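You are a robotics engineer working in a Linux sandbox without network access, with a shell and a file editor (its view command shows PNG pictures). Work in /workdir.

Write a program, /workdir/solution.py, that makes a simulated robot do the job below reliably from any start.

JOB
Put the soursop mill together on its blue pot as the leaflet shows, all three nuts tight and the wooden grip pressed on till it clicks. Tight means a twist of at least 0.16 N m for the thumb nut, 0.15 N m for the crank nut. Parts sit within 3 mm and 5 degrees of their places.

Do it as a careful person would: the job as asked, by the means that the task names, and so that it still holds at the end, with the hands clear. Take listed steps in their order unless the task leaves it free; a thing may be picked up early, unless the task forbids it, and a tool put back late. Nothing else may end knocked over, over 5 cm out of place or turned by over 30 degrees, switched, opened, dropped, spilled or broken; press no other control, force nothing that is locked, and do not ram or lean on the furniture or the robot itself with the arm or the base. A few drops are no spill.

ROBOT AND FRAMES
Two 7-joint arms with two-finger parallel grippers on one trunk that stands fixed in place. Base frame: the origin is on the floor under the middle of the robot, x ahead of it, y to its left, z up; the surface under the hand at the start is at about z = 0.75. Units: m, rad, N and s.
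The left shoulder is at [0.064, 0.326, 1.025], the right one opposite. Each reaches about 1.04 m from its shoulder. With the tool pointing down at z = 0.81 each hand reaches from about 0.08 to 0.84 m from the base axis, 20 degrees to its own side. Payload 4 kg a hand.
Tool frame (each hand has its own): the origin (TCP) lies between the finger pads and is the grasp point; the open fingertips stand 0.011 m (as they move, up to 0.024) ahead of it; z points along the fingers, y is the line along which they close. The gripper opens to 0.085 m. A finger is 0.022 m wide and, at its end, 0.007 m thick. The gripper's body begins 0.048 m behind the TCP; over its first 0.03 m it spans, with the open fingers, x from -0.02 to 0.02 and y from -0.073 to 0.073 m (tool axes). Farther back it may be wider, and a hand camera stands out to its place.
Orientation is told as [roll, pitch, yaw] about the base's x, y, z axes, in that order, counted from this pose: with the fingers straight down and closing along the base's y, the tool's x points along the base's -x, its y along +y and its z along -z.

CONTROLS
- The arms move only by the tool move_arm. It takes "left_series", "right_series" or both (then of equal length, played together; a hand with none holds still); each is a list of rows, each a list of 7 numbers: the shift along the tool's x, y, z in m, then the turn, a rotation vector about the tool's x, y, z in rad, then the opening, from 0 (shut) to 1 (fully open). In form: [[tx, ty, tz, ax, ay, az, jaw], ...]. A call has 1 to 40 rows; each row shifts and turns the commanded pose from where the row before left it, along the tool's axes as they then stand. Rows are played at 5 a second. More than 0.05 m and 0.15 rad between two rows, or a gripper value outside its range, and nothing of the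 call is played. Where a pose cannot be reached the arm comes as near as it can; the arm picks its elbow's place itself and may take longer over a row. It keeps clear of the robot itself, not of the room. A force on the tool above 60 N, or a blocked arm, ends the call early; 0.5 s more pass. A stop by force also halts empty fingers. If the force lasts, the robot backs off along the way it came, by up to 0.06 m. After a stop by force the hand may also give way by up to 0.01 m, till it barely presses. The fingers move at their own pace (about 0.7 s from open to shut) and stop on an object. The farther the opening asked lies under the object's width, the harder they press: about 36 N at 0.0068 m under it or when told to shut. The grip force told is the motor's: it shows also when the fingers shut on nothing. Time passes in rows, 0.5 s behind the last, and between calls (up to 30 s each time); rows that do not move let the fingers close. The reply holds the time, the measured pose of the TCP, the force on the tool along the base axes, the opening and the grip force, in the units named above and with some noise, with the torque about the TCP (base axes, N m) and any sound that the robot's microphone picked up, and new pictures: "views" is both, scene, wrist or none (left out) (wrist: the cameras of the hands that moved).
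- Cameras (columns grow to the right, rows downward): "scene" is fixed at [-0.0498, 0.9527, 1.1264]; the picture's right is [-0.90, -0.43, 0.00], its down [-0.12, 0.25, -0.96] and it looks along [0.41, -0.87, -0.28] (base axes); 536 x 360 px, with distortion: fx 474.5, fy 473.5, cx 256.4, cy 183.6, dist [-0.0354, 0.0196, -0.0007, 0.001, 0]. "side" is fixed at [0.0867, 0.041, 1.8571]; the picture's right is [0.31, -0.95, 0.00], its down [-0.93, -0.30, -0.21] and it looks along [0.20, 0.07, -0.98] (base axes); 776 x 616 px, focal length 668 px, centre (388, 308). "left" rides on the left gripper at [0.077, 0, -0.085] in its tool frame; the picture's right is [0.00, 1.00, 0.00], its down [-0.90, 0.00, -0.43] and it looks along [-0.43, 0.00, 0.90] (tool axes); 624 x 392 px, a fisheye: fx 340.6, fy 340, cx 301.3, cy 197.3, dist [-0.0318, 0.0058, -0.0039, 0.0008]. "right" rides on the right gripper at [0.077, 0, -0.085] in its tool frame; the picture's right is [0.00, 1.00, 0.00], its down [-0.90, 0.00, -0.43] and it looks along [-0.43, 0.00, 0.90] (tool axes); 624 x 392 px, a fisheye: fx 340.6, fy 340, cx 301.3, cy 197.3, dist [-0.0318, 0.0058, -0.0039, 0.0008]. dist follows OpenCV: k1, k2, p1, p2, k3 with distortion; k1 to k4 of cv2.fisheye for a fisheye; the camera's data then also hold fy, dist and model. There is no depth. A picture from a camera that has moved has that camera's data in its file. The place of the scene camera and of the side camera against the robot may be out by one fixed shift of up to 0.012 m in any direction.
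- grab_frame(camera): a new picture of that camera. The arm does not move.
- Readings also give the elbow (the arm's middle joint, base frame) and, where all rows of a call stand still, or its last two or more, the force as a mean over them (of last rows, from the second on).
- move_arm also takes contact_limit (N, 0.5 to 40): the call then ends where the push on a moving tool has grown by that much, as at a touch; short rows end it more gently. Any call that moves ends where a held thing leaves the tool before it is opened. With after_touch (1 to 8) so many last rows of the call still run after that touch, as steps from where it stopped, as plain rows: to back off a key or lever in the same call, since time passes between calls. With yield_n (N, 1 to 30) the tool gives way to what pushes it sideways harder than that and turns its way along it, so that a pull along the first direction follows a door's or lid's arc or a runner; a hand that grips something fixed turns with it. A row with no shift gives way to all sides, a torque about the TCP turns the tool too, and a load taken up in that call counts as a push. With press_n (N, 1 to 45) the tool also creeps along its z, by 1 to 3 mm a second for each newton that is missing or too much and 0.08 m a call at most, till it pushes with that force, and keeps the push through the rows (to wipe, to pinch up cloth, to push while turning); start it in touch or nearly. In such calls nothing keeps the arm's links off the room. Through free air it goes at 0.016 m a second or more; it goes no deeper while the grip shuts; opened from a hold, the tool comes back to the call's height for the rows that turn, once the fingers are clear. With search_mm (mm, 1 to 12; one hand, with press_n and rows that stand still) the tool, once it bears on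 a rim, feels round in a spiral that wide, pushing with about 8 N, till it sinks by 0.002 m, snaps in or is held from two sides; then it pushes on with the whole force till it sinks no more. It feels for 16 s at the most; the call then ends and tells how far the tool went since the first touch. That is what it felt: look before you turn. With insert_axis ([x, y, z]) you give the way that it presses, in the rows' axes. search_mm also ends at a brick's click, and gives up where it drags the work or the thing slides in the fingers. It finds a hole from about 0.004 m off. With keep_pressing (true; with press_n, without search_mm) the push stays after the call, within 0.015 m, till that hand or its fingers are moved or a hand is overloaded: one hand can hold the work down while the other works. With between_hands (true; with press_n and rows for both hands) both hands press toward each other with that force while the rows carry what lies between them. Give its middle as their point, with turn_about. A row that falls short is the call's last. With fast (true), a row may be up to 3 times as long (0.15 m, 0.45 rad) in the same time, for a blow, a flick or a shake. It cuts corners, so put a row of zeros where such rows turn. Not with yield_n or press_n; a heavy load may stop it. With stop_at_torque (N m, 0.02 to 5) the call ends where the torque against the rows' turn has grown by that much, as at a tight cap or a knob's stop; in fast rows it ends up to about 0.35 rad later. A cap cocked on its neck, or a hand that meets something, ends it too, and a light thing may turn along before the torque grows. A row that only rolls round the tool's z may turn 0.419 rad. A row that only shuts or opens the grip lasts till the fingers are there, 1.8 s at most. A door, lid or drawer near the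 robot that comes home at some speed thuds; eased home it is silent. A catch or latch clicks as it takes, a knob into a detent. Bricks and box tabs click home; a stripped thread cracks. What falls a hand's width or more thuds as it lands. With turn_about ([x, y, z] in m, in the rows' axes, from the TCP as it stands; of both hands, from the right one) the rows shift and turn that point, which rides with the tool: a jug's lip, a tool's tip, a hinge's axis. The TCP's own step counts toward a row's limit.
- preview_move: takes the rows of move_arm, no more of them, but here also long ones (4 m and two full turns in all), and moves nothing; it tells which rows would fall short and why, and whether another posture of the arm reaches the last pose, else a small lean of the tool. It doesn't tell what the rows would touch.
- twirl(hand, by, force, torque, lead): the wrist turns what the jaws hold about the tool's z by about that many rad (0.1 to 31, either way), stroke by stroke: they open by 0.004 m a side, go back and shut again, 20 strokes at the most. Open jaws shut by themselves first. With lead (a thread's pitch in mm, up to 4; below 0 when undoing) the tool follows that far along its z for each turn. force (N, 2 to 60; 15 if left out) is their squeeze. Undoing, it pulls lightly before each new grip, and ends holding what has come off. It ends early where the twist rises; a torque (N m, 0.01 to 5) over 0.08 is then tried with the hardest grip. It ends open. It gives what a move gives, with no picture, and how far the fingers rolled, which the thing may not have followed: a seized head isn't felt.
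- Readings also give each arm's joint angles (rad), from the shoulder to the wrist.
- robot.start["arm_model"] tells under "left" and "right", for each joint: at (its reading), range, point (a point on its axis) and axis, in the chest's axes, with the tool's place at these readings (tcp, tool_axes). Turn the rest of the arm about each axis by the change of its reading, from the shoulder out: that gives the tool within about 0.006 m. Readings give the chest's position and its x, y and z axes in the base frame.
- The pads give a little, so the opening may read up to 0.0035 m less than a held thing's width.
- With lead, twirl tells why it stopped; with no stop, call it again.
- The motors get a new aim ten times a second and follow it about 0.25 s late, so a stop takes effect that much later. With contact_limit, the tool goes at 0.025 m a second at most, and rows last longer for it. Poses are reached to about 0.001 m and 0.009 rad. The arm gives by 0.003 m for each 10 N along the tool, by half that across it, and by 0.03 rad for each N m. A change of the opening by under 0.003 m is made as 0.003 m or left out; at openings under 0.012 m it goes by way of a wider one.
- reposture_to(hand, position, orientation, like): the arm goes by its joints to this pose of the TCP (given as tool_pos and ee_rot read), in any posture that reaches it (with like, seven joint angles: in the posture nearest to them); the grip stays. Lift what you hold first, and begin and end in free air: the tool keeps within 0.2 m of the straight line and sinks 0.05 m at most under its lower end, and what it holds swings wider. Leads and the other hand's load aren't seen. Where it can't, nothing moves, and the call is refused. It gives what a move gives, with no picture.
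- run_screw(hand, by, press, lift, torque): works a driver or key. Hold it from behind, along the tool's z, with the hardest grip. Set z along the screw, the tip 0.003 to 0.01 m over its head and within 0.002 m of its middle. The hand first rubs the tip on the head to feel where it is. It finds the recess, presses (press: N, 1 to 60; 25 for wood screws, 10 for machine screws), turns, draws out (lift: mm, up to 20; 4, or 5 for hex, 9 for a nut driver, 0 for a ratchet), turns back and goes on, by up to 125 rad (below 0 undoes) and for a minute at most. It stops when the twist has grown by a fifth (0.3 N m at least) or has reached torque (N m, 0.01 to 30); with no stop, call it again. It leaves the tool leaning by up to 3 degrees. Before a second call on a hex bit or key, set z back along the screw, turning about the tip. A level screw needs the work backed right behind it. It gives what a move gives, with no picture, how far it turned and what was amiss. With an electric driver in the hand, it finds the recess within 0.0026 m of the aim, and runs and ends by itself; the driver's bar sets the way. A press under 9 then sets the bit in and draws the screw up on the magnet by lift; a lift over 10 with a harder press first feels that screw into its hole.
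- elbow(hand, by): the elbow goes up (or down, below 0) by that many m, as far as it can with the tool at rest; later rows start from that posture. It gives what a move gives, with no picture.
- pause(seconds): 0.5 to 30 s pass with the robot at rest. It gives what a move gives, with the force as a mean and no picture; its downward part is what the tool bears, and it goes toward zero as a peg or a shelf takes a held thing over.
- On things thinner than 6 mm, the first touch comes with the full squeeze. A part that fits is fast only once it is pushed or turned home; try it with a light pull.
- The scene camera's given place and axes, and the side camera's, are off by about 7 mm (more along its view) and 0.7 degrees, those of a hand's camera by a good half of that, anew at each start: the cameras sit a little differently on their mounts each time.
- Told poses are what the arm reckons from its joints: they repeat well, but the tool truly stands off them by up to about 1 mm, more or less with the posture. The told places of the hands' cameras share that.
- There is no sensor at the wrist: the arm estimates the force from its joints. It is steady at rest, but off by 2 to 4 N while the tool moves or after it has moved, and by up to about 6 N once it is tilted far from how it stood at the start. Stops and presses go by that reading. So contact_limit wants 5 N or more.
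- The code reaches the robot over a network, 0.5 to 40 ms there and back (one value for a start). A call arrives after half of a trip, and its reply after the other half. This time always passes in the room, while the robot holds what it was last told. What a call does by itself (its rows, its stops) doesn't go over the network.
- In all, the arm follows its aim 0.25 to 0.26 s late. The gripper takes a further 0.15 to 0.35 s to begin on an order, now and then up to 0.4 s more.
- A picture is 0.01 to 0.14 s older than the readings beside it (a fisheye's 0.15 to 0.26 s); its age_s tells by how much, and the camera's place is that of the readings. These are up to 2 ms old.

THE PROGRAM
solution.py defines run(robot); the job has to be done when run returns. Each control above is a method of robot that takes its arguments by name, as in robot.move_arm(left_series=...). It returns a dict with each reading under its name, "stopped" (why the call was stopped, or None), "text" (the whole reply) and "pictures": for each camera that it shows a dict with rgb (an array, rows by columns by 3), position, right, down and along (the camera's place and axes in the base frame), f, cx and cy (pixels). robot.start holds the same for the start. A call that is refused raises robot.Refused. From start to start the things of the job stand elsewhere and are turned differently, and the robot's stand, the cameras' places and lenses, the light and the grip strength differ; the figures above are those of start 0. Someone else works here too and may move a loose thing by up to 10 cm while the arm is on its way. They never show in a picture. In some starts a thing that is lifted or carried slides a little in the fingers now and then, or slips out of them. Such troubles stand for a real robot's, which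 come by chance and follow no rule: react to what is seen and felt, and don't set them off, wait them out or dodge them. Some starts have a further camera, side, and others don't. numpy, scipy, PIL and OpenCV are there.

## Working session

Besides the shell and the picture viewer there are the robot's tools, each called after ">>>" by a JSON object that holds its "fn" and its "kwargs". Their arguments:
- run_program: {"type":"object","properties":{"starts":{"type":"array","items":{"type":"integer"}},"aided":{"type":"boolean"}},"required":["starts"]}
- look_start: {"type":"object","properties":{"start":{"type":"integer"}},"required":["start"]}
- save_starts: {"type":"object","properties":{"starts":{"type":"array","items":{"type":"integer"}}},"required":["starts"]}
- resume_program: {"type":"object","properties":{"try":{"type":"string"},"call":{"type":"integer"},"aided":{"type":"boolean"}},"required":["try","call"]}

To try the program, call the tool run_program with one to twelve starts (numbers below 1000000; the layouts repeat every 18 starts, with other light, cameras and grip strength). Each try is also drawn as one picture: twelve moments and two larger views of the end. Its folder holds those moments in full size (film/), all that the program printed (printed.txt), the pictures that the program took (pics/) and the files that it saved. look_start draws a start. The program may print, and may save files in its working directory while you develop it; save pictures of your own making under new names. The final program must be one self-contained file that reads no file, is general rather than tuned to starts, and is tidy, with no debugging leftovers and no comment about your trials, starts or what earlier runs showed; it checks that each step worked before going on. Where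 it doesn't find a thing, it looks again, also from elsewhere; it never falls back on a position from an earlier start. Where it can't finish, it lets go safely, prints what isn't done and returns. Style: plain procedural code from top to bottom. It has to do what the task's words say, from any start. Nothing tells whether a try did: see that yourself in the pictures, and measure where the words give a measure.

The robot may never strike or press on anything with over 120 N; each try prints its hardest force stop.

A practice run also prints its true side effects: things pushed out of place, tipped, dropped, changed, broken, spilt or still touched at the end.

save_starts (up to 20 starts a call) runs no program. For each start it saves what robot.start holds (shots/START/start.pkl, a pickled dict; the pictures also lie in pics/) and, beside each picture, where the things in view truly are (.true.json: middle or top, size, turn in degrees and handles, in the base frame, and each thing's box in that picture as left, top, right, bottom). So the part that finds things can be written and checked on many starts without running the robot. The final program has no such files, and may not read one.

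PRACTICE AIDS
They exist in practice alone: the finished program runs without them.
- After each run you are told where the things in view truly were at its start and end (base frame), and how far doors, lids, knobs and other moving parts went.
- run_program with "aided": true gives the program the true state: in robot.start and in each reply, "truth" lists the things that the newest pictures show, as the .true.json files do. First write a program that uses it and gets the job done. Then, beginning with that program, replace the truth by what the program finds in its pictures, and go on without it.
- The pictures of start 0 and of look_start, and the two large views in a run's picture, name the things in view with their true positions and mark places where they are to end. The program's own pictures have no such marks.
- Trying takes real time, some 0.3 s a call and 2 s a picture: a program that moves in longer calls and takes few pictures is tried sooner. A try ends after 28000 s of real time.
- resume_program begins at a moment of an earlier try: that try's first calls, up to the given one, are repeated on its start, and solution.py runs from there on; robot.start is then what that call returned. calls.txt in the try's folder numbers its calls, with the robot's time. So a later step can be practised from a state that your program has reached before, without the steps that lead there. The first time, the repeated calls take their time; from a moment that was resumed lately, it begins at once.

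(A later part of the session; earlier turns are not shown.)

```bash
cd /workdir && ls && wc -l src/*.py tmp/*.py
```

```text
__pycache__
build.py
lib0.py
lib1.py
lib2.py
mill.py
mk.sh
pics
runs
shots
solution.py
src
start0
tmp
   88 src/a_head.py
   95 src/b_shape.py
   47 src/c_parts.py
   70 src/d_vision.py
   56 src/e_fit.py
  290 src/f_arm.py
   49 src/g_look.py
  135 src/i_grasp.py
    7 tmp/a.py
   30 tmp/base.py
    9 tmp/crop.py
   48 tmp/dev.py
   69 tmp/extra.py
   27 tmp/fits.py
   13 tmp/g1.py
   17 tmp/g2.py
   16 tmp/g3.py
   25 tmp/g4.py
   49 tmp/g5.py
   32 tmp/g6.py
   61 tmp/geo.py
   14 tmp/mont.py
   13 tmp/sheet.py
    9 tmp/show.py
   16 tmp/truth.py
   11 tmp/v.py
   12 tmp/w1.py
   67 tmp/x1.py
   37 tmp/x2.py
   21 tmp/x3.py
 1433 total
```

```bash
cd /workdir && cat src/a_head.py src/b_shape.py src/c_parts.py
```

```text
"""Assemble the soursop mill on its blue pot, in the order of the leaflet.

Parts are found with the hand cameras: colour and outline give a first guess, then the edges of a
3-D model are fitted to several views. A pose is a 4 x 4 matrix; units are m, rad, N and s.
"""
from types import SimpleNamespace

import cv2
import numpy as np
from scipy import ndimage
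from scipy.spatial import cKDTree
from scipy.spatial.transform import Rotation

MM = 0.001
TABLE = 0.750
BOARD = 0.758
UP = np.array([0.0, 0.0, 1.0])
HANDS = ("left", "right")

S = SimpleNamespace()  # the robot, its last readings and what is known of the room


class Trouble(Exception):
    """A step did not work."""


# ---------------------------------------------------------------- poses

def unit(v):
    v = np.asarray(v, float)
    return v / (np.linalg.norm(v, axis=-1, keepdims=True) + 1e-12)


def wrap(angle, period=2 * np.pi):
    return (angle + period / 2) % period - period / 2


def heading(angle):
    return np.array([np.cos(angle), np.sin(angle), 0.0])


def azimuth(v):
    return np.arctan2(v[1], v[0])


def pose(position=(0, 0, 0), turn=(0, 0, 0)):
    """A pose from a position and a rotation vector or matrix."""
    T = np.eye(4)
    turn = np.array(turn, float)
    T[:3, :3] = turn if turn.ndim == 2 else cv2.Rodrigues(turn)[0]
    T[:3, 3] = position
    return T


def inv(T):
    return pose(-T[:3, :3].T @ T[:3, 3], T[:3, :3].T)


def apply(T, points):
    return np.asarray(points) @ T[:3, :3].T + T[:3, 3]


def turn_of(T):
    return Rotation.from_matrix(T[:3, :3]).as_rotvec()


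def shifted(T, by):
    return pose(T[:3, 3] + by, T[:3, :3])


def turned(T, turn, about):
    """T turned about a point of the base frame."""
    return pose(about, turn) @ pose(-np.asarray(about)) @ T


def tilt(T):
    return np.arccos(np.clip(T[2, 2], -1, 1))


def levelled(T):
    """T with its z axis set upright by the shortest turn."""
    return turned(T, unit(np.cross(T[:3, 2], UP)) * tilt(T), T[:3, 3])


def gap(A, B):
    return np.linalg.norm(A[:3, 3] - B[:3, 3])


# ---------------------------------------------------------------- shapes, given in mm

def loft(rings, closed=True):
    """A skin over a stack of rings: its triangles, and points on its edges with the normals beside them."""
    v = np.array(rings, float) * MM
    if closed:
        v = np.concatenate([v, v[:, :1]], 1)
    a, b, c, d = v[:-1, :-1], v[:-1, 1:], v[1:, 1:], v[1:, :-1]
    normal = unit(np.cross(c - a, d - b))
    across = np.concatenate([-normal[:1], normal, -normal[-1:]], 0)
    along = np.concatenate([normal[:, -1:], normal, normal[:, :1]] if closed
                           else [-normal[:, :1], normal, -normal[:, -1:]], 1)
    last = -1 if closed else None
    start, end, n1, n2 = (np.vstack([x.reshape(-1, 3) for x in pair]) for pair in (
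        (v[:, :-1], v[:-1, :last]), (v[:, 1:], v[1:, :last]),
        (across[:-1], along[:, :-1][:, :last]), (across[1:], along[:, 1:][:, :last])))
    length = np.linalg.norm(end - start, axis=1)
    count = np.ceil(length / (0.0012 + 0.012 * np.ptp(v[..., 0])) - 1e-3).astype(int)
    edge = np.repeat(np.arange(len(count)), count)
    share = (np.arange(len(edge)) - np.repeat(np.cumsum(count) - count, count) + 0.5) / count[edge]
    triangles = np.concatenate([np.stack([a, b, c], 2), np.stack([a, c, d], 2)]).reshape(-1, 3, 3)
    return dict(triangles=triangles, points=start[edge] + (end - start)[edge] * share[:, None],
                tangents=unit(end - start)[edge], n1=n1[edge], n2=n2[edge], weights=length[edge] / count[edge])


def lathe(profile, x=0.0, sides=32, lobes=0):
    """A turned body. The profile (r, z) runs up the outside; a third number gives the depth of the lobes."""
    a = np.arange(sides) * 2 * np.pi / sides
    rings = []
    for r, z, *depth in profile:
        radius = r - sum(depth) * (1 - np.cos(lobes * a)) / 2
        rings.append(np.c_[x + radius * np.cos(a), radius * np.sin(a), np.full(sides, z)])
    return loft(rings)


def prism(outline, low, high):
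    """A convex, anticlockwise outline drawn up from low to high."""
    outline = np.array(outline, float)
    middle = outline * 0 + outline.mean(0)
    return loft([np.c_[xy, np.full(len(xy), z)]
                 for xy, z in ((middle, low), (outline, low), (outline, high), (middle, high))])


def box(x0, x1, y0, y1, low, high):
    return prism([(x0, y0), (x1, y0), (x1, y1), (x0, y1)], low, high)


def arc(x, y, r, start, end, count=8):
    return [(x + r * np.cos(a), y + r * np.sin(a)) for a in np.radians(np.linspace(start, end, count))]


def shape(*skins, **facts):
    """A part made of skins."""
    part = SimpleNamespace(**{key: np.concatenate([s[key] for s in skins]) for key in skins[0]}, **facts)
    t = part.triangles
    normals = np.cross(t[:, 1] - t[:, 0], t[:, 2] - t[:, 0])
    real = np.linalg.norm(normals, axis=1) > 1e-12
    part.triangles, part.normals = t[real], normals[real]
    part.sharp = (part.n1 * part.n2).sum(1) < 0.7
    part.middle = (part.points.min(0) + part.points.max(0)) / 2
    part.radius = np.linalg.norm(part.points - part.middle, axis=1).max()
    part.cloud = part.points[np.unique(np.round(part.points / (0.002 + part.radius / 30)), axis=0, return_index=True)[1]]
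    return part


def hidden(part, eye, points):
    """Which points the part hides from the eye; all in the part's frame."""
    front = ((eye - part.triangles[:, 0]) * part.normals).sum(1) > 0
    a, b, c = (part.triangles[front] - eye).astype(np.float32).transpose(1, 0, 2)
    rays = (points - eye).astype(np.float32)
    rays *= 1 - 0.0012 / np.linalg.norm(rays, axis=1, keepdims=True)
    n = part.normals[front].astype(np.float32)
    hit = rays @ n.T < (a * n).sum(1)
    for p, q in ((a, b), (b, c), (c, a)):
        hit &= rays @ np.cross(p, q).T <= 0
    return hit.any(1)


def contour(part, T, view, most=250, screens=()):
    """Indices and weights of the part's edge points that the view sees, past the screening (part, pose)s."""
    eye = apply(inv(T), view.pose[:3, 3])
    rays = unit(eye - part.points)
    f1, f2 = (rays * part.n1).sum(1) > 0, (rays * part.n2).sum(1) > 0
    weights = part.weights * np.linalg.norm(np.cross(rays, part.tangents), axis=1) * np.where(f1 != f2, 1.0, 0.6)
    index = np.flatnonzero((f1 != f2) | (part.sharp & f1))
    total = np.cumsum(weights[index])
    index, count = np.unique(index[np.searchsorted(total, (np.arange(most) + 0.5) * total[-1] / most)],
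                             return_counts=True)
    seen = ~hidden(part, eye, part.points[index])
    for other, place in screens:
        back = inv(place)
        seen &= ~hidden(other, apply(back, view.pose[:3, 3]), apply(back @ T, part.points[index]))
    return index[seen], count[seen] / most


# ---------------------------------------------------------------- the parts, upright, with the origin under their middle

def ring(r, z, x=0.0):
    """The mouth of a hole in a flat face."""
    return lathe([(r, z + 0.02), (0, z + 0.02)], x, 24)


def paddle(start):
    a, z = np.radians(start + np.linspace(0, 108.7, 13)), np.linspace(0, 21.8, 13)
    return loft([np.c_[r * np.cos(a), r * np.sin(a), z + up] for r, up in ((9, 0), (46, 0), (46, 2), (9, 2), (9, 0))],
                closed=False)


RIM = lathe(arc(77.2, 67.7, 2.35, -90, 270, 17), sides=72)
SHAFT = [lathe([(0, 3), (3.5, 3), (3.5, 14.6), (10, 14.6), (10, 24.5), (5, 24.5), (5, 79.7), (0, 79.7)], sides=24),
         box(-3.45, 3.45, -3.45, 3.45, 79.7, 91.2), lathe([(3, 91.2), (3, 101), (2, 102), (0, 102)], sides=16)]
STUD = 0.0899
EARS = [skin for x in (-1, 1) for skin in (
    box(91.2 * x - 11.1, 91.2 * x + 11.1, -11.5, 11.5, 61.2, 65.2),
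    lathe([(2.9, 65.2), (2.9, 82), (2.4, 82.5), (0, 82.5)], x * STUD / MM, 16))]

PARTS = {
    "rim": shape(RIM),
    "ears": shape(*EARS),
    "shaft": shape(*SHAFT),
    "pot": shape(RIM, lathe([(0, 0), (77.5, 0), (77.5, 66), (75.5, 66), (75.5, 3), (0, 3)], sides=48)),
    "hopper": shape(*EARS, lathe([(43.8, 0), (55, 0), (55, 13), (71, 13), (74, 20), (83.6, 20), (83.6, 21.5), (58.3, 21.5),
                                  (81.7, 65.5), (78.5, 65.5), (52.5, 14), (52.5, 3), (43.8, 3), (43.8, 0)], sides=64)),
    "leaflet": shape(loft([[(x, y, z) for y in np.linspace(210, -210, 15)]
                           for x, z in np.linspace((-96, 0), (90, 265), 12)], closed=False)),
    "sieve": shape(lathe([(0, 0), (51, 0), (51, 3), (8, 3)], sides=48),
                   lathe([(8, 3), (8, 19), (5.2, 19), (3.9, 17.5), (3.9, 6), (0, 6)], sides=24)),
    "rotor": shape(paddle(0), paddle(180), *SHAFT),
    "spring": shape(lathe([(6.8, 0), (8.4, 0), (8.4, 21.5), (6.8, 21.5), (6.8, 0)], sides=24)),
    "bush": shape(lathe([(5.7, 0), (11.2, 0), (11.2, 9.1), (5.7, 9.1), (5.7, 0)])),
    "bar": shape(box(-102.6, 102.6, -11.85, 11.85, 0, 6), ring(5.8, 6), ring(3.7, 6, 89.9), ring(3.7, 6, -89.9)),
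    "first thumb nut": shape(lathe([(0, 0), (7, 0), (7, 5.5), (12.5, 5.5), (12.5, 16), (3.4, 16), (3.4, 12), (0, 12)])),
    "crank": shape(prism(arc(57.5, 0, 9.8, -90, 90, 13) + arc(-7.1, 6.2, 3.6, 90, 180, 5) + arc(-7.1, -6.2, 3.6, 180, 270, 5),
                         0, 12), box(-3.9, 3.9, -3.9, 3.9, 12, 12.02), lathe([(4, 12), (4, 28.5), (2.5, 30), (0, 30)], 55.5, 20)),
    "crank nut": shape(lathe([(0, 0), (7.5, 0), (7.5, 5.3), (14.6, 5.3, 1.8), (14.6, 12.6, 1.8), (13, 16, 1.8), (0, 18)],
                             sides=48, lobes=6)),
    "grip": shape(lathe([(0, 5), (4, 5), (4, 0), (9.7, 0), (10.7, 1), (10.7, 20), (13.4, 28.8), (12.9, 36.9), (5.7, 41.7),
                         (0, 42)])),
}
PARTS["second thumb nut"] = PARTS["first thumb nut"]
```

```bash
cd /workdir && cat src/d_vision.py src/e_fit.py
```

```text
# ---------------------------------------------------------------- pictures

def make_view(picture, at, mount):
    """A picture taken with the tool at a pose, by a camera that sits off its drawn place by mount."""
    rgb = picture["rgb"].astype(np.float32)
    return SimpleNamespace(tool=at, pose=at @ CAMERA @ mount, rgb=rgb, smooth=cv2.GaussianBlur(rgb, (0, 0), 0.6),
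                           focal=np.array([picture["f"], picture.get("fy", picture["f"])]),
                           centre=np.array([picture["cx"], picture["cy"]]), dist=np.array(picture["dist"])[:4],
                           usable=np.ones(rgb.shape[:2], np.uint8))


def project(view, points):
    p = (points - view.pose[:3, 3]) @ view.pose[:3, :3]
    r = np.hypot(p[..., 0], p[..., 1]) + 1e-12
    angle = np.minimum(np.arctan2(r, p[..., 2]), 1.4)
    bent = angle * np.polyval([*view.dist[::-1], 1.0], angle ** 2)
    return p[..., :2] * (bent / r)[..., None] * view.focal + view.centre


def rays_of(view, pixels):
    p = (np.asarray(pixels, float) - view.centre) / view.focal
    bent = angle = np.hypot(p[..., 0], p[..., 1]) + 1e-12
    for _ in range(5):
        angle = bent / np.polyval([*view.dist[::-1], 1.0], angle ** 2)
    return np.concatenate([p * (np.sin(angle) / bent)[..., None], np.cos(angle)[..., None]], -1) @ view.pose[:3, :3].T


def sample(image, pixels, mode=cv2.INTER_LINEAR):
    """The image's values at an array of pixels; zero outside it."""
    flat = pixels.reshape(-1, 2).astype(np.float32)
    rows = np.resize(flat, (-(-len(flat) // 1024), 1024, 2))
    values = cv2.remap(image, rows, None, mode).reshape(-1, *image.shape[2:])
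    return values[:len(flat)].reshape(*pixels.shape[:-1], *image.shape[2:])


def in_sight(view, pixels):
    return sample(view.usable, pixels, cv2.INTER_NEAREST) > 0


def pixels_and_normals(view, points, tangents):
    pixels = project(view, points)
    along = unit(project(view, points + tangents * 1e-4) - pixels)
    return pixels, np.stack([along[..., 1], -along[..., 0]], -1)


def nearest_edges(view, pixels, normals, spread):
    """How far along each normal the likeliest edge lies, and how sure that is (0 to 1)."""
    steps = np.arange(-np.ceil(2.5 * spread + 1), np.ceil(2.5 * spread + 1) + 0.1, 0.5)
    line = pixels[:, None] + steps[:, None] * normals[:, None]
    side = 1.2 * normals[:, None, ::-1] * [1, -1]
    colour = (sample(view.smooth, line - side) + sample(view.smooth, line) + sample(view.smooth, line + side)) / 3
    slope = np.linalg.norm(colour[:, 2:] - colour[:, :-2], axis=2)
    before, here, after = slope[:, :-2], slope[:, 1:-1], slope[:, 2:]
    offset = steps[2:-2] + 0.25 * (after - before) / np.maximum(2 * here - before - after, 1e-3)
    contrast = here / (colour[:, 2:-2].mean(2) + 40)
    strength = contrast ** 2 / (contrast ** 2 + 0.08 ** 2) * (1 + np.minimum(contrast, 0.5)) / 1.5
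    peak = (here > before) & (here >= after) & in_sight(view, line[:, 2:-2])
    likely = np.where(peak, strength * np.exp(-0.5 * np.minimum((offset / spread) ** 2, 50)), 0)
    best = likely.argmax(1)[:, None]
    return (np.take_along_axis(np.where(peak, offset, 0), best, 1)[:, 0], np.take_along_axis(likely, best, 1)[:, 0])


def edge_equations(view, points, tangents, weights, spread, about):
    """Offsets to the edges, their weights, and how a shift and a turn of the points would change them."""
    pixels, normals = pixels_and_normals(view, points, tangents)
    offset, sure = nearest_edges(view, pixels, normals, spread)
    by_shift = np.stack([((project(view, points + d) - pixels) * normals).sum(1) for d in np.eye(3) * 1e-5], 1) / 1e-5
    return offset, sure * weights * in_sight(view, pixels), np.c_[by_shift, np.cross(points - about, by_shift)]


def match(name, T, views, screens=(), spread=1.2):
    """The share of the part's visible edges that lie on edges of the views (0 to 1)."""
    part, found, sought = PARTS[name], 0.0, 0.15 * len(views)
    for view in views:
        index, weights = contour(part, T, view, 160, screens)
        if len(index):
            pixels, normals = pixels_and_normals(view, apply(T, part.points[index]), part.tangents[index] @ T[:3, :3].T)
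            weights = weights * in_sight(view, pixels)
            found += (nearest_edges(view, pixels, normals, spread)[1] * weights).sum()
            sought += 0.85 * weights.sum()
    return found / sought


def fit(name, start, views, slack, spreads=(4, 3, 2, 1.5, 1, 1), screens=(), prior=None, about=None):
    """The pose near start that lays the part's edges on those of the views.

    slack tells how far it may well shift along, and turn about, each axis (from prior, if that is given).
    """
    part, T = PARTS[name], start
    prior = start if prior is None else prior
    about = part.middle if about is None else np.asarray(about)
    stiffness = 1 / np.array(slack, float) ** 2
    for spread in spreads:
        centre = apply(T, about)
        H, b = np.diag(stiffness), -stiffness * np.r_[centre - apply(prior, about), turn_of(T @ inv(prior))]
        for view in views:
            index, weights = contour(part, T, view, 200, screens)
            if len(index):
                offset, weights, J = edge_equations(view, apply(T, part.points[index]), part.tangents[index] @ T[:3, :3].T,
                                                    weights * 90 / (spread + 0.5), spread, centre)
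                H, b = H + J.T @ (J * weights[:, None]), b + J.T @ (weights * offset)
        step = np.linalg.solve(H, b)
        T = shifted(turned(T, step[3:], centre), step[:3])
    return T


def fit_mount(hand, T, views):
    """Fit the camera's place on the hand, and the pot's pose, to views of the pot's rim from several sides."""
    rim, mount = PARTS["rim"], S.mount[hand]
    stiffness = 1 / np.array([0.05, 0.05, 0.001] + [0.006] * 3 + [0.01] * 3) ** 2
    for spread in (10, 8, 8, 6, 5, 4, 3, 2, 2, 1.5, 1, 1):
        H, b = np.diag(stiffness), -stiffness * np.r_[0, 0, T[2, 3] - TABLE, mount[:3, 3], turn_of(mount)]
        for view in views:
            view.pose = view.tool @ CAMERA @ mount
            index, weights = contour(rim, T, view, 400)
            offset, weights, J = edge_equations(view, apply(T, rim.points[index]), rim.tangents[index] @ T[:3, :3].T,
                                                weights * 200 / (spread + 0.5), spread, view.pose[:3, 3])
            J = np.c_[J[:, :3], -J[:, :3] @ view.pose[:3, :3], -J[:, 3:] @ view.pose[:3, :3]]
            H, b = H + J.T @ (J * weights[:, None]), b + J.T @ (weights * offset)
        step = np.linalg.solve(H, b)
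        T, mount = shifted(T, step[:3]), mount @ pose(step[3:6], step[6:])
    for view in views:
        view.pose = view.tool @ CAMERA @ mount
    return T, mount
```

```bash
cd /workdir && cat src/f_arm.py src/g_look.py src/i_grasp.py
```

```text
# ---------------------------------------------------------------- arms

DOWN = pose(turn=(0, np.pi, 0))
OPEN = 0.085
CAMERA_SLANT = 0.4448
CAMERA = pose([0.0769, 0, -0.0844], (0, -CAMERA_SLANT, 0)) @ pose(turn=UP * np.pi / 2)


def note(reply):
    S.now.update(reply)
    return reply


def reading(hand, name):
    return np.array(S.now[f"{hand}_{name}"], float)


def lose_aim(hand):
    """After a call that moves the hand by its own lights, its pose has to stand in for its aim."""
    S.aim[hand], S.samples[hand] = tool(hand), 0


def tool(hand):
    """The measured pose of the TCP."""
    turn = Rotation.from_euler("xyz", reading(hand, "ee_rot")).as_matrix()
    return pose(reading(hand, "tool_pos"), turn @ DOWN[:3, :3])


def down_at(position, yaw=np.pi):
    return pose(position, UP * yaw) @ DOWN


def reach_of_tips(width):
    """How far the fingertips stand ahead of the TCP at this opening."""
    return np.sqrt(0.05715 ** 2 - (width / 2 - 0.0049) ** 2) - 0.0321


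def forward(hand, joints):
    """The tool's pose, and a point and the direction of each joint's axis."""
    model = S.arms[hand]
    R, t = np.eye(3), np.zeros(3)
    points, axes = [], []
    for axis, point, change in zip(model["axis"], model["point"], joints - model["at"]):
        points.append(R @ point + t)
        axes.append(R @ axis)
        R = R @ cv2.Rodrigues(axis * change)[0]
        t = points[-1] - R @ point
    chest = np.array(S.now["chest position"])
    return pose(R @ model["tcp"] + t + chest, R @ model["tool_axes"].T), np.array(points) + chest, np.array(axes)


def solve_joints(hand, goal, joints, free=np.ones(7)):
    """The joint angles that reach the goal with the least change, or None."""
    for _ in range(20):
        T, points, axes = forward(hand, joints)
        error = np.r_[goal[:3, 3] - T[:3, 3], 0.3 * turn_of(goal @ inv(T))]
        if np.abs(error).max() < 2e-4:
            return joints
        J = np.c_[np.cross(axes, T[:3, 3] - points), 0.3 * axes].T * free
        step = J.T @ np.linalg.solve(J @ J.T + 2e-5 * np.eye(6), error)
        joints = joints + step * min(1.0, 0.6 / np.abs(step).max())
    return None


def allowed(hand, joints, margin=0.08):
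    """Within the joints' ranges, with the elbow high and the links off the wall."""
    low, high = S.arms[hand]["range"].T
    if joints is None or (joints < low + margin).any() or (joints > high - margin).any():
        return False
    points = forward(hand, joints)[1]
    return points[3:, 1].min() > S.wall + 0.075 and points[3:6, 2].min() > TABLE + 0.15


def posture(hand, goal):
    """(strain, joints) of an easy elbow-up posture for the goal, or None."""
    shoulder = forward(hand, S.arms[hand]["at"])[1][1]
    wrist = apply(goal, [0, 0, -0.3094]) - shoulder
    if not 0.25 < np.linalg.norm(wrist) < 0.7325:
        return None
    best = None
    for swivel in (0.0, 0.5, -0.5, 1.0, -1.0):
        if best and best[0] < abs(swivel) + 0.3:
            break
        seed = np.array([azimuth(wrist) * S.arms[hand]["axis"][0, 2], 0.6, swivel, 1.4, 0.0, 1.1, 0.0])
        seed[6] = -turn_of(inv(forward(hand, seed)[0]) @ goal)[2]
        found = solve_joints(hand, goal, seed, np.array([1, 1, 0, 1, 1, 1, 1]))
        if found is None:
            continue
        for joints in (wrap(found), wrap(found * [1, 1, 1, 1, 1, -1, 1] + [0, 0, 0, 0, np.pi, 0, np.pi])):
            strain = (abs(swivel) + 0.5 * abs(joints[4]) + 4 * max(0, 0.35 - abs(joints[5]))
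                      + 2 * max(0, abs(joints[6]) - 2.4) + 2 * max(0, 0.45 - joints[3]))
            if allowed(hand, joints) and (best is None or strain < best[0]):
                best = (strain, joints)
    return best


def between(A, B, count):
    """Even steps from A (left out) to B."""
    turn = turn_of(B @ inv(A))
    return [shifted(turned(A, turn * s, A[:3, 3]), (B[:3, 3] - A[:3, 3]) * s) for s in np.arange(1, count + 1) / count]


def step_count(A, B, shift=0.04, turn=0.13):
    return int(max(1, np.ceil(gap(A, B) / shift), np.ceil(np.linalg.norm(turn_of(inv(A) @ B)) / turn)))


def follow(hand, joints, goal):
    """The joints at the end of a straight move to the goal, or None if the arm cannot keep to it."""
    start = forward(hand, joints)[0]
    for T in between(start, goal, step_count(start, goal, 0.06, 0.3)):
        joints = solve_joints(hand, T, joints)
        if not allowed(hand, joints, 0.04):
            return None
    return joints


# ---------------------------------------------------------------- keeping clear

def hand_boxes(width):
    """Boxes (low corner, high corner) around the half of the hand with y > 0, in the tool's frame."""
    y, tip = width / 2 / MM, reach_of_tips(width) / MM
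    return MM * np.array([
        [[-11, y, tip - 38], [11, y + 7.5, tip]],
        [[-11, y, tip - 38], [11, y + 14, tip - 10]],
        [[-19, y, tip - 55], [19, y + 28, tip - 32]],
        [[-20, y * 0.8, -70], [20, max(y + 33, 54), tip - 52]],
        [[-20, 0, -100], [20, 64 + y / 4.5, -48]],
        [[-44, 0, -320], [44, 44, -70]],
        [[55, 0, -125], [100, 20, -66]],
        [[0, 0, -180], [95, 50, -120]]])


def corners(boxes):
    pick = np.array([[i, j, k] for i in (0, 1) for j in (0, 1) for k in (0, 1)])
    half = boxes[:, pick, [0, 1, 2]].reshape(-1, 3)
    return np.r_[half, half * [1, -1, 1]]


def floor_under(points):
    """The height of the table, or of a board, under each point."""
    height = np.full(len(points), TABLE)
    for name in ("left board", "right board"):
        if name in S.places:
            height[(np.abs(apply(inv(S.places[name]), points)[:, :2]) < [0.158, 0.138]).all(1)] = BOARD
    return height


def obstacles(*left_out):
    """Points on all the things whose places are known."""
    clouds = [apply(T, PARTS[name].cloud) for name, T in S.places.items() if name not in left_out]
    return np.vstack(clouds + [np.zeros((1, 3))])


def distance_to_hand(T, width, points):
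    local = apply(inv(T), points)
    local = local[(np.abs(local[:, :2]) < 0.15).all(1) & (local[:, 2] < 0.08)]
    local[:, 1] = np.abs(local[:, 1])
    boxes = hand_boxes(width)
    outside = np.maximum(np.maximum(boxes[:, None, 0] - local, local - boxes[:, None, 1]), 0)
    return np.sqrt((outside ** 2).sum(2).min(initial=0.05 ** 2))


def clearance(T, width, points):
    """The least distance from the hand at T to the points, the wall and the table."""
    outer = apply(T, corners(hand_boxes(width)))
    return min(distance_to_hand(T, width, points), outer[:, 1].min() - S.wall, (outer[:, 2] - floor_under(outer)).min())


def way_is_clear(hand, poses, margin=0.012):
    """Whether the hand, with what it holds, keeps off everything at each of the poses."""
    points = obstacles()
    name, grasp = S.held[hand] or (None, None)
    for T in poses:
        if clearance(T, S.opening[hand] if name is None else reading(hand, "grip_width"), points) < margin:
            return False
        if name:
            load = apply(T @ grasp, PARTS[name].cloud)
            near = points[(np.abs(points - load.mean(0)) < np.ptp(load, axis=0) + 0.03).all(1)]
            if load[:, 2].min() < BOARD + margin or len(near) and cKDTree(near).query(load[::3])[0].min() < margin:
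                return False
    return True


# ---------------------------------------------------------------- moving

def play(hand, poses, **options):
    """Take the hand through the poses, one row each. Returns why it was stopped, or None."""
    for first in range(0, len(poses), 40):
        rows = []
        for T in poses[first:first + 40]:
            step = inv(S.aim[hand]) @ T
            rows.append([*map(float, step[:3, 3]), *map(float, turn_of(step)), float(S.opening[hand] / OPEN)])
            S.aim[hand] = T
        reply = note(S.robot.move_arm(**{hand + "_series": rows}, views="none", **options))
        if reply["stopped"] or "press_n" in options or "yield_n" in options:
            lose_aim(hand)
        if reply["stopped"]:
            return reply["stopped"]
    return None


def move(hand, goal, step=0.04, **options):
    """A straight move, with a short last row, which the arm follows most exactly. Returns why it was stopped."""
    start = S.aim[hand]
    count, fine = step_count(start, goal, step), step_count(start, goal, 0.004, 0.04)
    poses = between(start, goal, count)
    if fine > 2 * count:
        poses.insert(-1, between(start, goal, fine)[-2])
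    return play(hand, poses, **options)


def rest(seconds=0.5):
    note(S.robot.pause(seconds=seconds))


def glide(hand, goal, step=0.04):
    """A straight move through free air, ending at rest. The readings refine the aim, which is not told."""
    stopped = move(hand, goal, step)
    if stopped:
        raise Trouble(f"the {hand} hand met something: {stopped}")
    rest()
    S.samples[hand] = min(S.samples[hand] + 1, 4)
    S.aim[hand] = between(goal, tool(hand), S.samples[hand])[0]
    if gap(goal, tool(hand)) > 0.005:
        S.aim[hand] = tool(hand)
        raise Trouble(f"the {hand} hand fell short of {goal[:3, 3].round(3)}")


def set_opening(hand, width):
    """Open or shut the fingers; returns the width that they come to."""
    S.opening[hand] = float(np.clip(width, 0, OPEN))
    play(hand, [S.aim[hand]] * 3)
    return float(reading(hand, "grip_width"))


def swing(hand, goal, joints):
    """Go to the goal by the joints."""
    angles = Rotation.from_matrix(goal[:3, :3] @ DOWN[:3, :3]).as_euler("xyz")
    try:
        reply = note(S.robot.reposture_to(hand=hand, position=goal[:3, 3].tolist(), orientation=angles.tolist(),
                                          like=joints.tolist()))
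    except S.robot.Refused:
        return False
    lose_aim(hand)
    if reply["stopped"]:
        raise Trouble(f"the {hand} arm met something: {reply['stopped']}")
    return True


def travel(hand, goal):
    """Go to the goal in an easy posture, rising on the way as far as is needed to keep clear."""
    start, here = tool(hand), reading(hand, "joint angles")
    last = posture(hand, goal)
    if last is None:
        raise Trouble(f"the {hand} hand cannot reach {goal[:3, 3].round(3)}")
    straight = follow(hand, here, goal) if step_count(start, goal) < 14 else None
    if (straight is not None and np.abs(straight - last[1]).max() < 0.4
            and way_is_clear(hand, between(start, goal, 2 * step_count(start, goal))[:-1])):
        return glide(hand, goal)
    for height in min(start[2, 3], goal[2, 3]) + np.array([0, 0.03, 0.06, 0.1, 0.14, 0.19, 0.25]):
        raised, over = (shifted(T, UP * max(0, height - T[2, 3])) for T in (start, goal))
        first, second = follow(hand, here, raised), follow(hand, last[1], over)
        if gap(start, raised) < MM:
            first = here
        if first is None or second is None:
            continue
        way = np.linspace(first, second, int(np.abs(second - first).max() / 0.06) + 3)[1:-1]
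        if not way_is_clear(hand, [forward(hand, joints)[0] for joints in way]):
            continue
        if gap(start, raised) > MM:
            glide(hand, raised)
        if swing(hand, over, second):
            return glide(hand, goal) if gap(goal, over) > MM else rest()
        start, here = tool(hand), reading(hand, "joint angles")
    raise Trouble(f"no clear way for the {hand} hand to {goal[:3, 3].round(3)}")


def begin(robot):
    S.robot, S.now = robot, dict(robot.start)
    S.arms = {hand: {key: np.array(value, float) for key, value in robot.start["arm_model"][hand].items()}
              for hand in HANDS}
    S.aim = {hand: tool(hand) for hand in HANDS}
    S.samples = {hand: 0 for hand in HANDS}
    S.opening = {hand: OPEN for hand in HANDS}
    S.held = {hand: None for hand in HANDS}
    S.mount = {hand: np.eye(4) for hand in HANDS}
    S.places = {}
    S.wall = -0.49


# ---------------------------------------------------------------- looking

def mask_fingers(view, width):
    """Mark the pixels that the hand's own fingers hide."""
    shares = np.stack(np.meshgrid(*[np.linspace(0, 1, 3)] * 3), -1).reshape(-1, 3)
    for low, high in hand_boxes(width)[:5]:
        for side in (1, -1):
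            pixels = project(view, apply(view.tool, (low + shares * (high - low)) * [1, side, 1]))
            cv2.fillConvexPoly(view.usable, cv2.convexHull(np.round(pixels).astype(np.int32)), 0)
    view.usable[view.rgb.max(2) == 0] = 0
    view.usable = cv2.erode(view.usable, np.ones((5, 5), np.uint8), borderValue=0)


def look(hand):
    """A view through the camera of the hand, which has to be at rest."""
    view = make_view(S.robot.grab_frame(camera=hand)["pictures"][hand], tool(hand), S.mount[hand])
    mask_fingers(view, float(reading(hand, "grip_width")))
    return view


def aimed_at(target, yaw, slant, distance):
    """The tool pose at which the camera looks at the target, at this slant from the vertical."""
    T = down_at((0, 0, 0), yaw) @ pose(turn=(0, CAMERA_SLANT - slant, 0))
    camera = T @ CAMERA
    return shifted(T, target - camera[:3, 2] * distance - camera[:3, 3])


def look_at(hand, target, yaw, slant=CAMERA_SLANT, distance=0.16):
    """A view of the target from as near the wanted viewpoint as the arm and the room allow, or None."""
    changes = sorted(((a, b, c) for a in (0, 0.35, -0.35, 0.7, -0.7) for b in (0, 0.2, -0.2, 0.4, -0.4)
                      for c in (0, 0.025, 0.05, 0.09)), key=lambda x: abs(x[0]) + 1.5 * abs(x[1]) + 9 * x[2])
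    for turn, lean, farther in changes:
        T = aimed_at(target, yaw + turn, slant + lean, distance + farther)
        if way_is_clear(hand, [T], 0.015) and posture(hand, T):
            travel(hand, T)
            return look(hand)
    return None


def calibrate(hand):
    """Measure how the camera sits on the hand, by the pot's rim."""
    target = apply(S.places["pot"], [0, 0, 0.068])
    tour = ((90, 5), (90, 40), (180, 30), (270, 40), (270, 5))
    views = [look_at(hand, target, np.radians(yaw), np.radians(slant), 0.2) for yaw, slant in tour]
    views = [view for view in views if view]
    S.places["pot"], S.mount[hand] = fit_mount(hand, S.places["pot"], views)
    return min(match("rim", S.places["pot"], [view]) for view in views)


# ---------------------------------------------------------------- taking and letting go

def grasps(width, z, depths, x=0.0, spins=range(0, 360, 15), leans=(0, 15, 30, 45, 60), radius=0.0, slant=0.0, cost=0.0):
    """Ways to close the fingers on a point of a part (mm, degrees), with the tips a depth beyond it."""
    found = []
    for spin in np.radians(spins):
        point = pose([x * MM, 0, z * MM], UP * spin) @ pose([0, radius * MM, 0], [-np.radians(slant), 0, 0]) @ DOWN
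        for lean in np.radians(sorted({*leans, *-np.array(leans)})):
            for depth in depths:
                G = point @ pose(turn=(0, lean, 0)) @ pose(UP * (depth * MM - reach_of_tips(width * MM)))
                found.append(SimpleNamespace(pose=G, width=width * MM, lean=abs(lean),
                                             cost=cost + 2 * abs(lean) + 0.1 * (depths[0] - depth)))
    return found


GRASPS = {
    "hopper": grasps(3.5, 55, [10], leans=[0], radius=74.5, slant=26.8),
    "sieve": grasps(16, 12, [6.5, 3], leans=[0, 15]),
    "rotor": grasps(10, 70, [12], leans=[0, 15, 30, 45]),
    "spring": grasps(16.8, 11, [4, 1.5, -0.5]),
    "bush": grasps(22.4, 4.5, [3, 1.5, -1]),
    "bar": grasps(23.7, 3, [2.5], spins=[0, 180], leans=[0, 15]),
    "first thumb nut": grasps(25, 10.7, [5.5, 3.5, 1]),
    "crank": grasps(19.6, 6, [4.5, 2, 0], x=10, spins=[0, 180], leans=[0, 15, 30]),
    "crank nut": grasps(26.5, 9, [5, 3, 1], spins=range(0, 360, 30)),
    "grip": grasps(26.8, 30, [8, 5]),
}
GRASPS["second thumb nut"] = GRASPS["first thumb nut"]


def backed(T, by):
    return T @ pose(-UP * by)


def opening_for(name, T, grasp, points):
    """The widest opening, up to 10 mm a side, at which the fingers fit round the part at T, or None."""
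    goal = T @ grasp.pose
    if goal[2, 2] > -0.45 or clearance(goal, grasp.width, np.zeros((1, 3))) < 1.0 * MM:
        return None
    own = apply(T, PARTS[name].cloud)
    for room in (0.02, 0.013, 0.008):
        width = min(grasp.width + room, OPEN)
        if all(clearance(backed(goal, by), width, points) > 1.0 * MM
               and distance_to_hand(backed(goal, by), width, np.r_[own, points]) > 2 * MM for by in (0, 0.02, 0.04, 0.07)):
            if distance_to_hand(goal, grasp.width, points) > 2 * MM:
                return width
    return None


def best_goal(hand, name, grasp, width, goals, rise):
    """Of the (cost, pose) goals for a held part, the one that the hand reaches best; None if there is none."""
    points, best = obstacles(name), None
    for cost, goal in sorted(goals, key=lambda g: g[0] + 0.3 * abs(wrap(azimuth((g[1] @ inv(grasp))[:3, 0])))):
        T = goal @ inv(grasp)
        if best and best[0] < cost + 0.3 * abs(wrap(azimuth(T[:3, 0]))) + 0.3:
            break
        if min(clearance(shifted(T, UP * up), width + 0.008, points) for up in (0, 0.02, 0.05)) < 1.5 * MM:
            continue
        high = posture(hand, shifted(T, UP * rise))
        if high and follow(hand, high[1], T) is not None:
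            cost += 0.3 * abs(wrap(azimuth(T[:3, 0]))) + high[0]
            if best is None or cost < best[0]:
                best = (cost, goal)


def plan_pick(hand, name, goals, rise, most_lean):
    """(grasp, opening) by which the hand can take the part and also bring it to one of the goals, or None."""
    T, points, best = S.places[name], obstacles(name), None

    def cost_of(grasp):
        goal = T @ grasp.pose
        return grasp.cost + 0.5 * (np.pi - tilt(goal)) + 0.15 * abs(wrap(azimuth(goal[:3, 0])))

    for grasp in sorted(GRASPS[name], key=cost_of):
        if best and best[0] <= cost_of(grasp) + 0.1:
            break
        opening = grasp.lean <= most_lean and opening_for(name, T, grasp, points)
        high = opening and posture(hand, backed(T @ grasp.pose, 0.06))
        if not high or follow(hand, high[1], T @ grasp.pose) is None:
            continue
        cost = cost_of(grasp) + 0.5 * high[0] + 40 * (grasp.width + 0.02 - opening)
        if (best is None or cost < best[0]) and best_goal(hand, name, inv(grasp.pose), grasp.width, goals, rise) is not None:
            best = (cost, grasp, opening)
    return best and best[1:]


def inspect(hand, view):
    """Measure how the held part sits in the fingers; returns how well it matches."""
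    name, grasp = S.held[hand]
    own = SimpleNamespace(**{**vars(view), "pose": inv(view.tool) @ view.pose})
    grasp = fit(name, grasp, [own], [0.001, 0.0003, 0.0005, 0.01, 0.03, 0.01])
    return match(name, grasp, [own])


def take(hand, name, grasp, opening):
    """Close the fingers on the part and lift it."""
    set_opening(hand, opening)
    goal = S.places[name] @ grasp.pose
    back = next((by for by in (0.04, 0.055, 0.07) if way_is_clear(hand, [backed(goal, by)])), 0.085)
    travel(hand, backed(goal, back))
    view = look(hand)
    S.places[name] = fit(name, S.places[name], [view], [0.001, 0.001, 0.0002, 0.003, 0.003, 0.01])
    goal = S.places[name] @ grasp.pose
    glide(hand, backed(goal, 0.02))
    if move(hand, goal, 0.004, contact_limit=8):
        move(hand, backed(goal, back))
        raise Trouble(f"the fingers met something at the {name}")
    width = set_opening(hand, 0)
    if abs(width - grasp.width) > 3 * MM:
        set_opening(hand, opening)
        move(hand, backed(goal, back))
        raise Trouble(f"the fingers missed the {name}")
    held = inv(tool(hand)) @ S.places.pop(name)
    S.held[hand] = (name, shifted(held, [0, inv(grasp.pose)[1, 3] - held[1, 3], 0]))
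    move(hand, shifted(goal, UP * 0.01), 0.005)
    glide(hand, shifted(goal, UP * 0.05), 0.02)
    inspect(hand, look(hand))


def lower(hand, goal, step=0.0015, limit=6):
    """Bring the held part down until it bears; returns how far above the goal that is."""
    grasp = S.held[hand][1]
    move(hand, shifted(goal, -UP * 0.002) @ inv(grasp), step, contact_limit=limit)
    return (tool(hand) @ grasp)[2, 3] - goal[2, 3]


def let_go(hand, back=0.05):
    name, grasp = S.held[hand]
    S.places[name], S.held[hand] = tool(hand) @ grasp, None
    set_opening(hand, reading(hand, "grip_width") + 0.01)
    move(hand, backed(S.aim[hand], 0.01), 0.005)
    glide(hand, backed(S.aim[hand], back - 0.01), 0.02)
```

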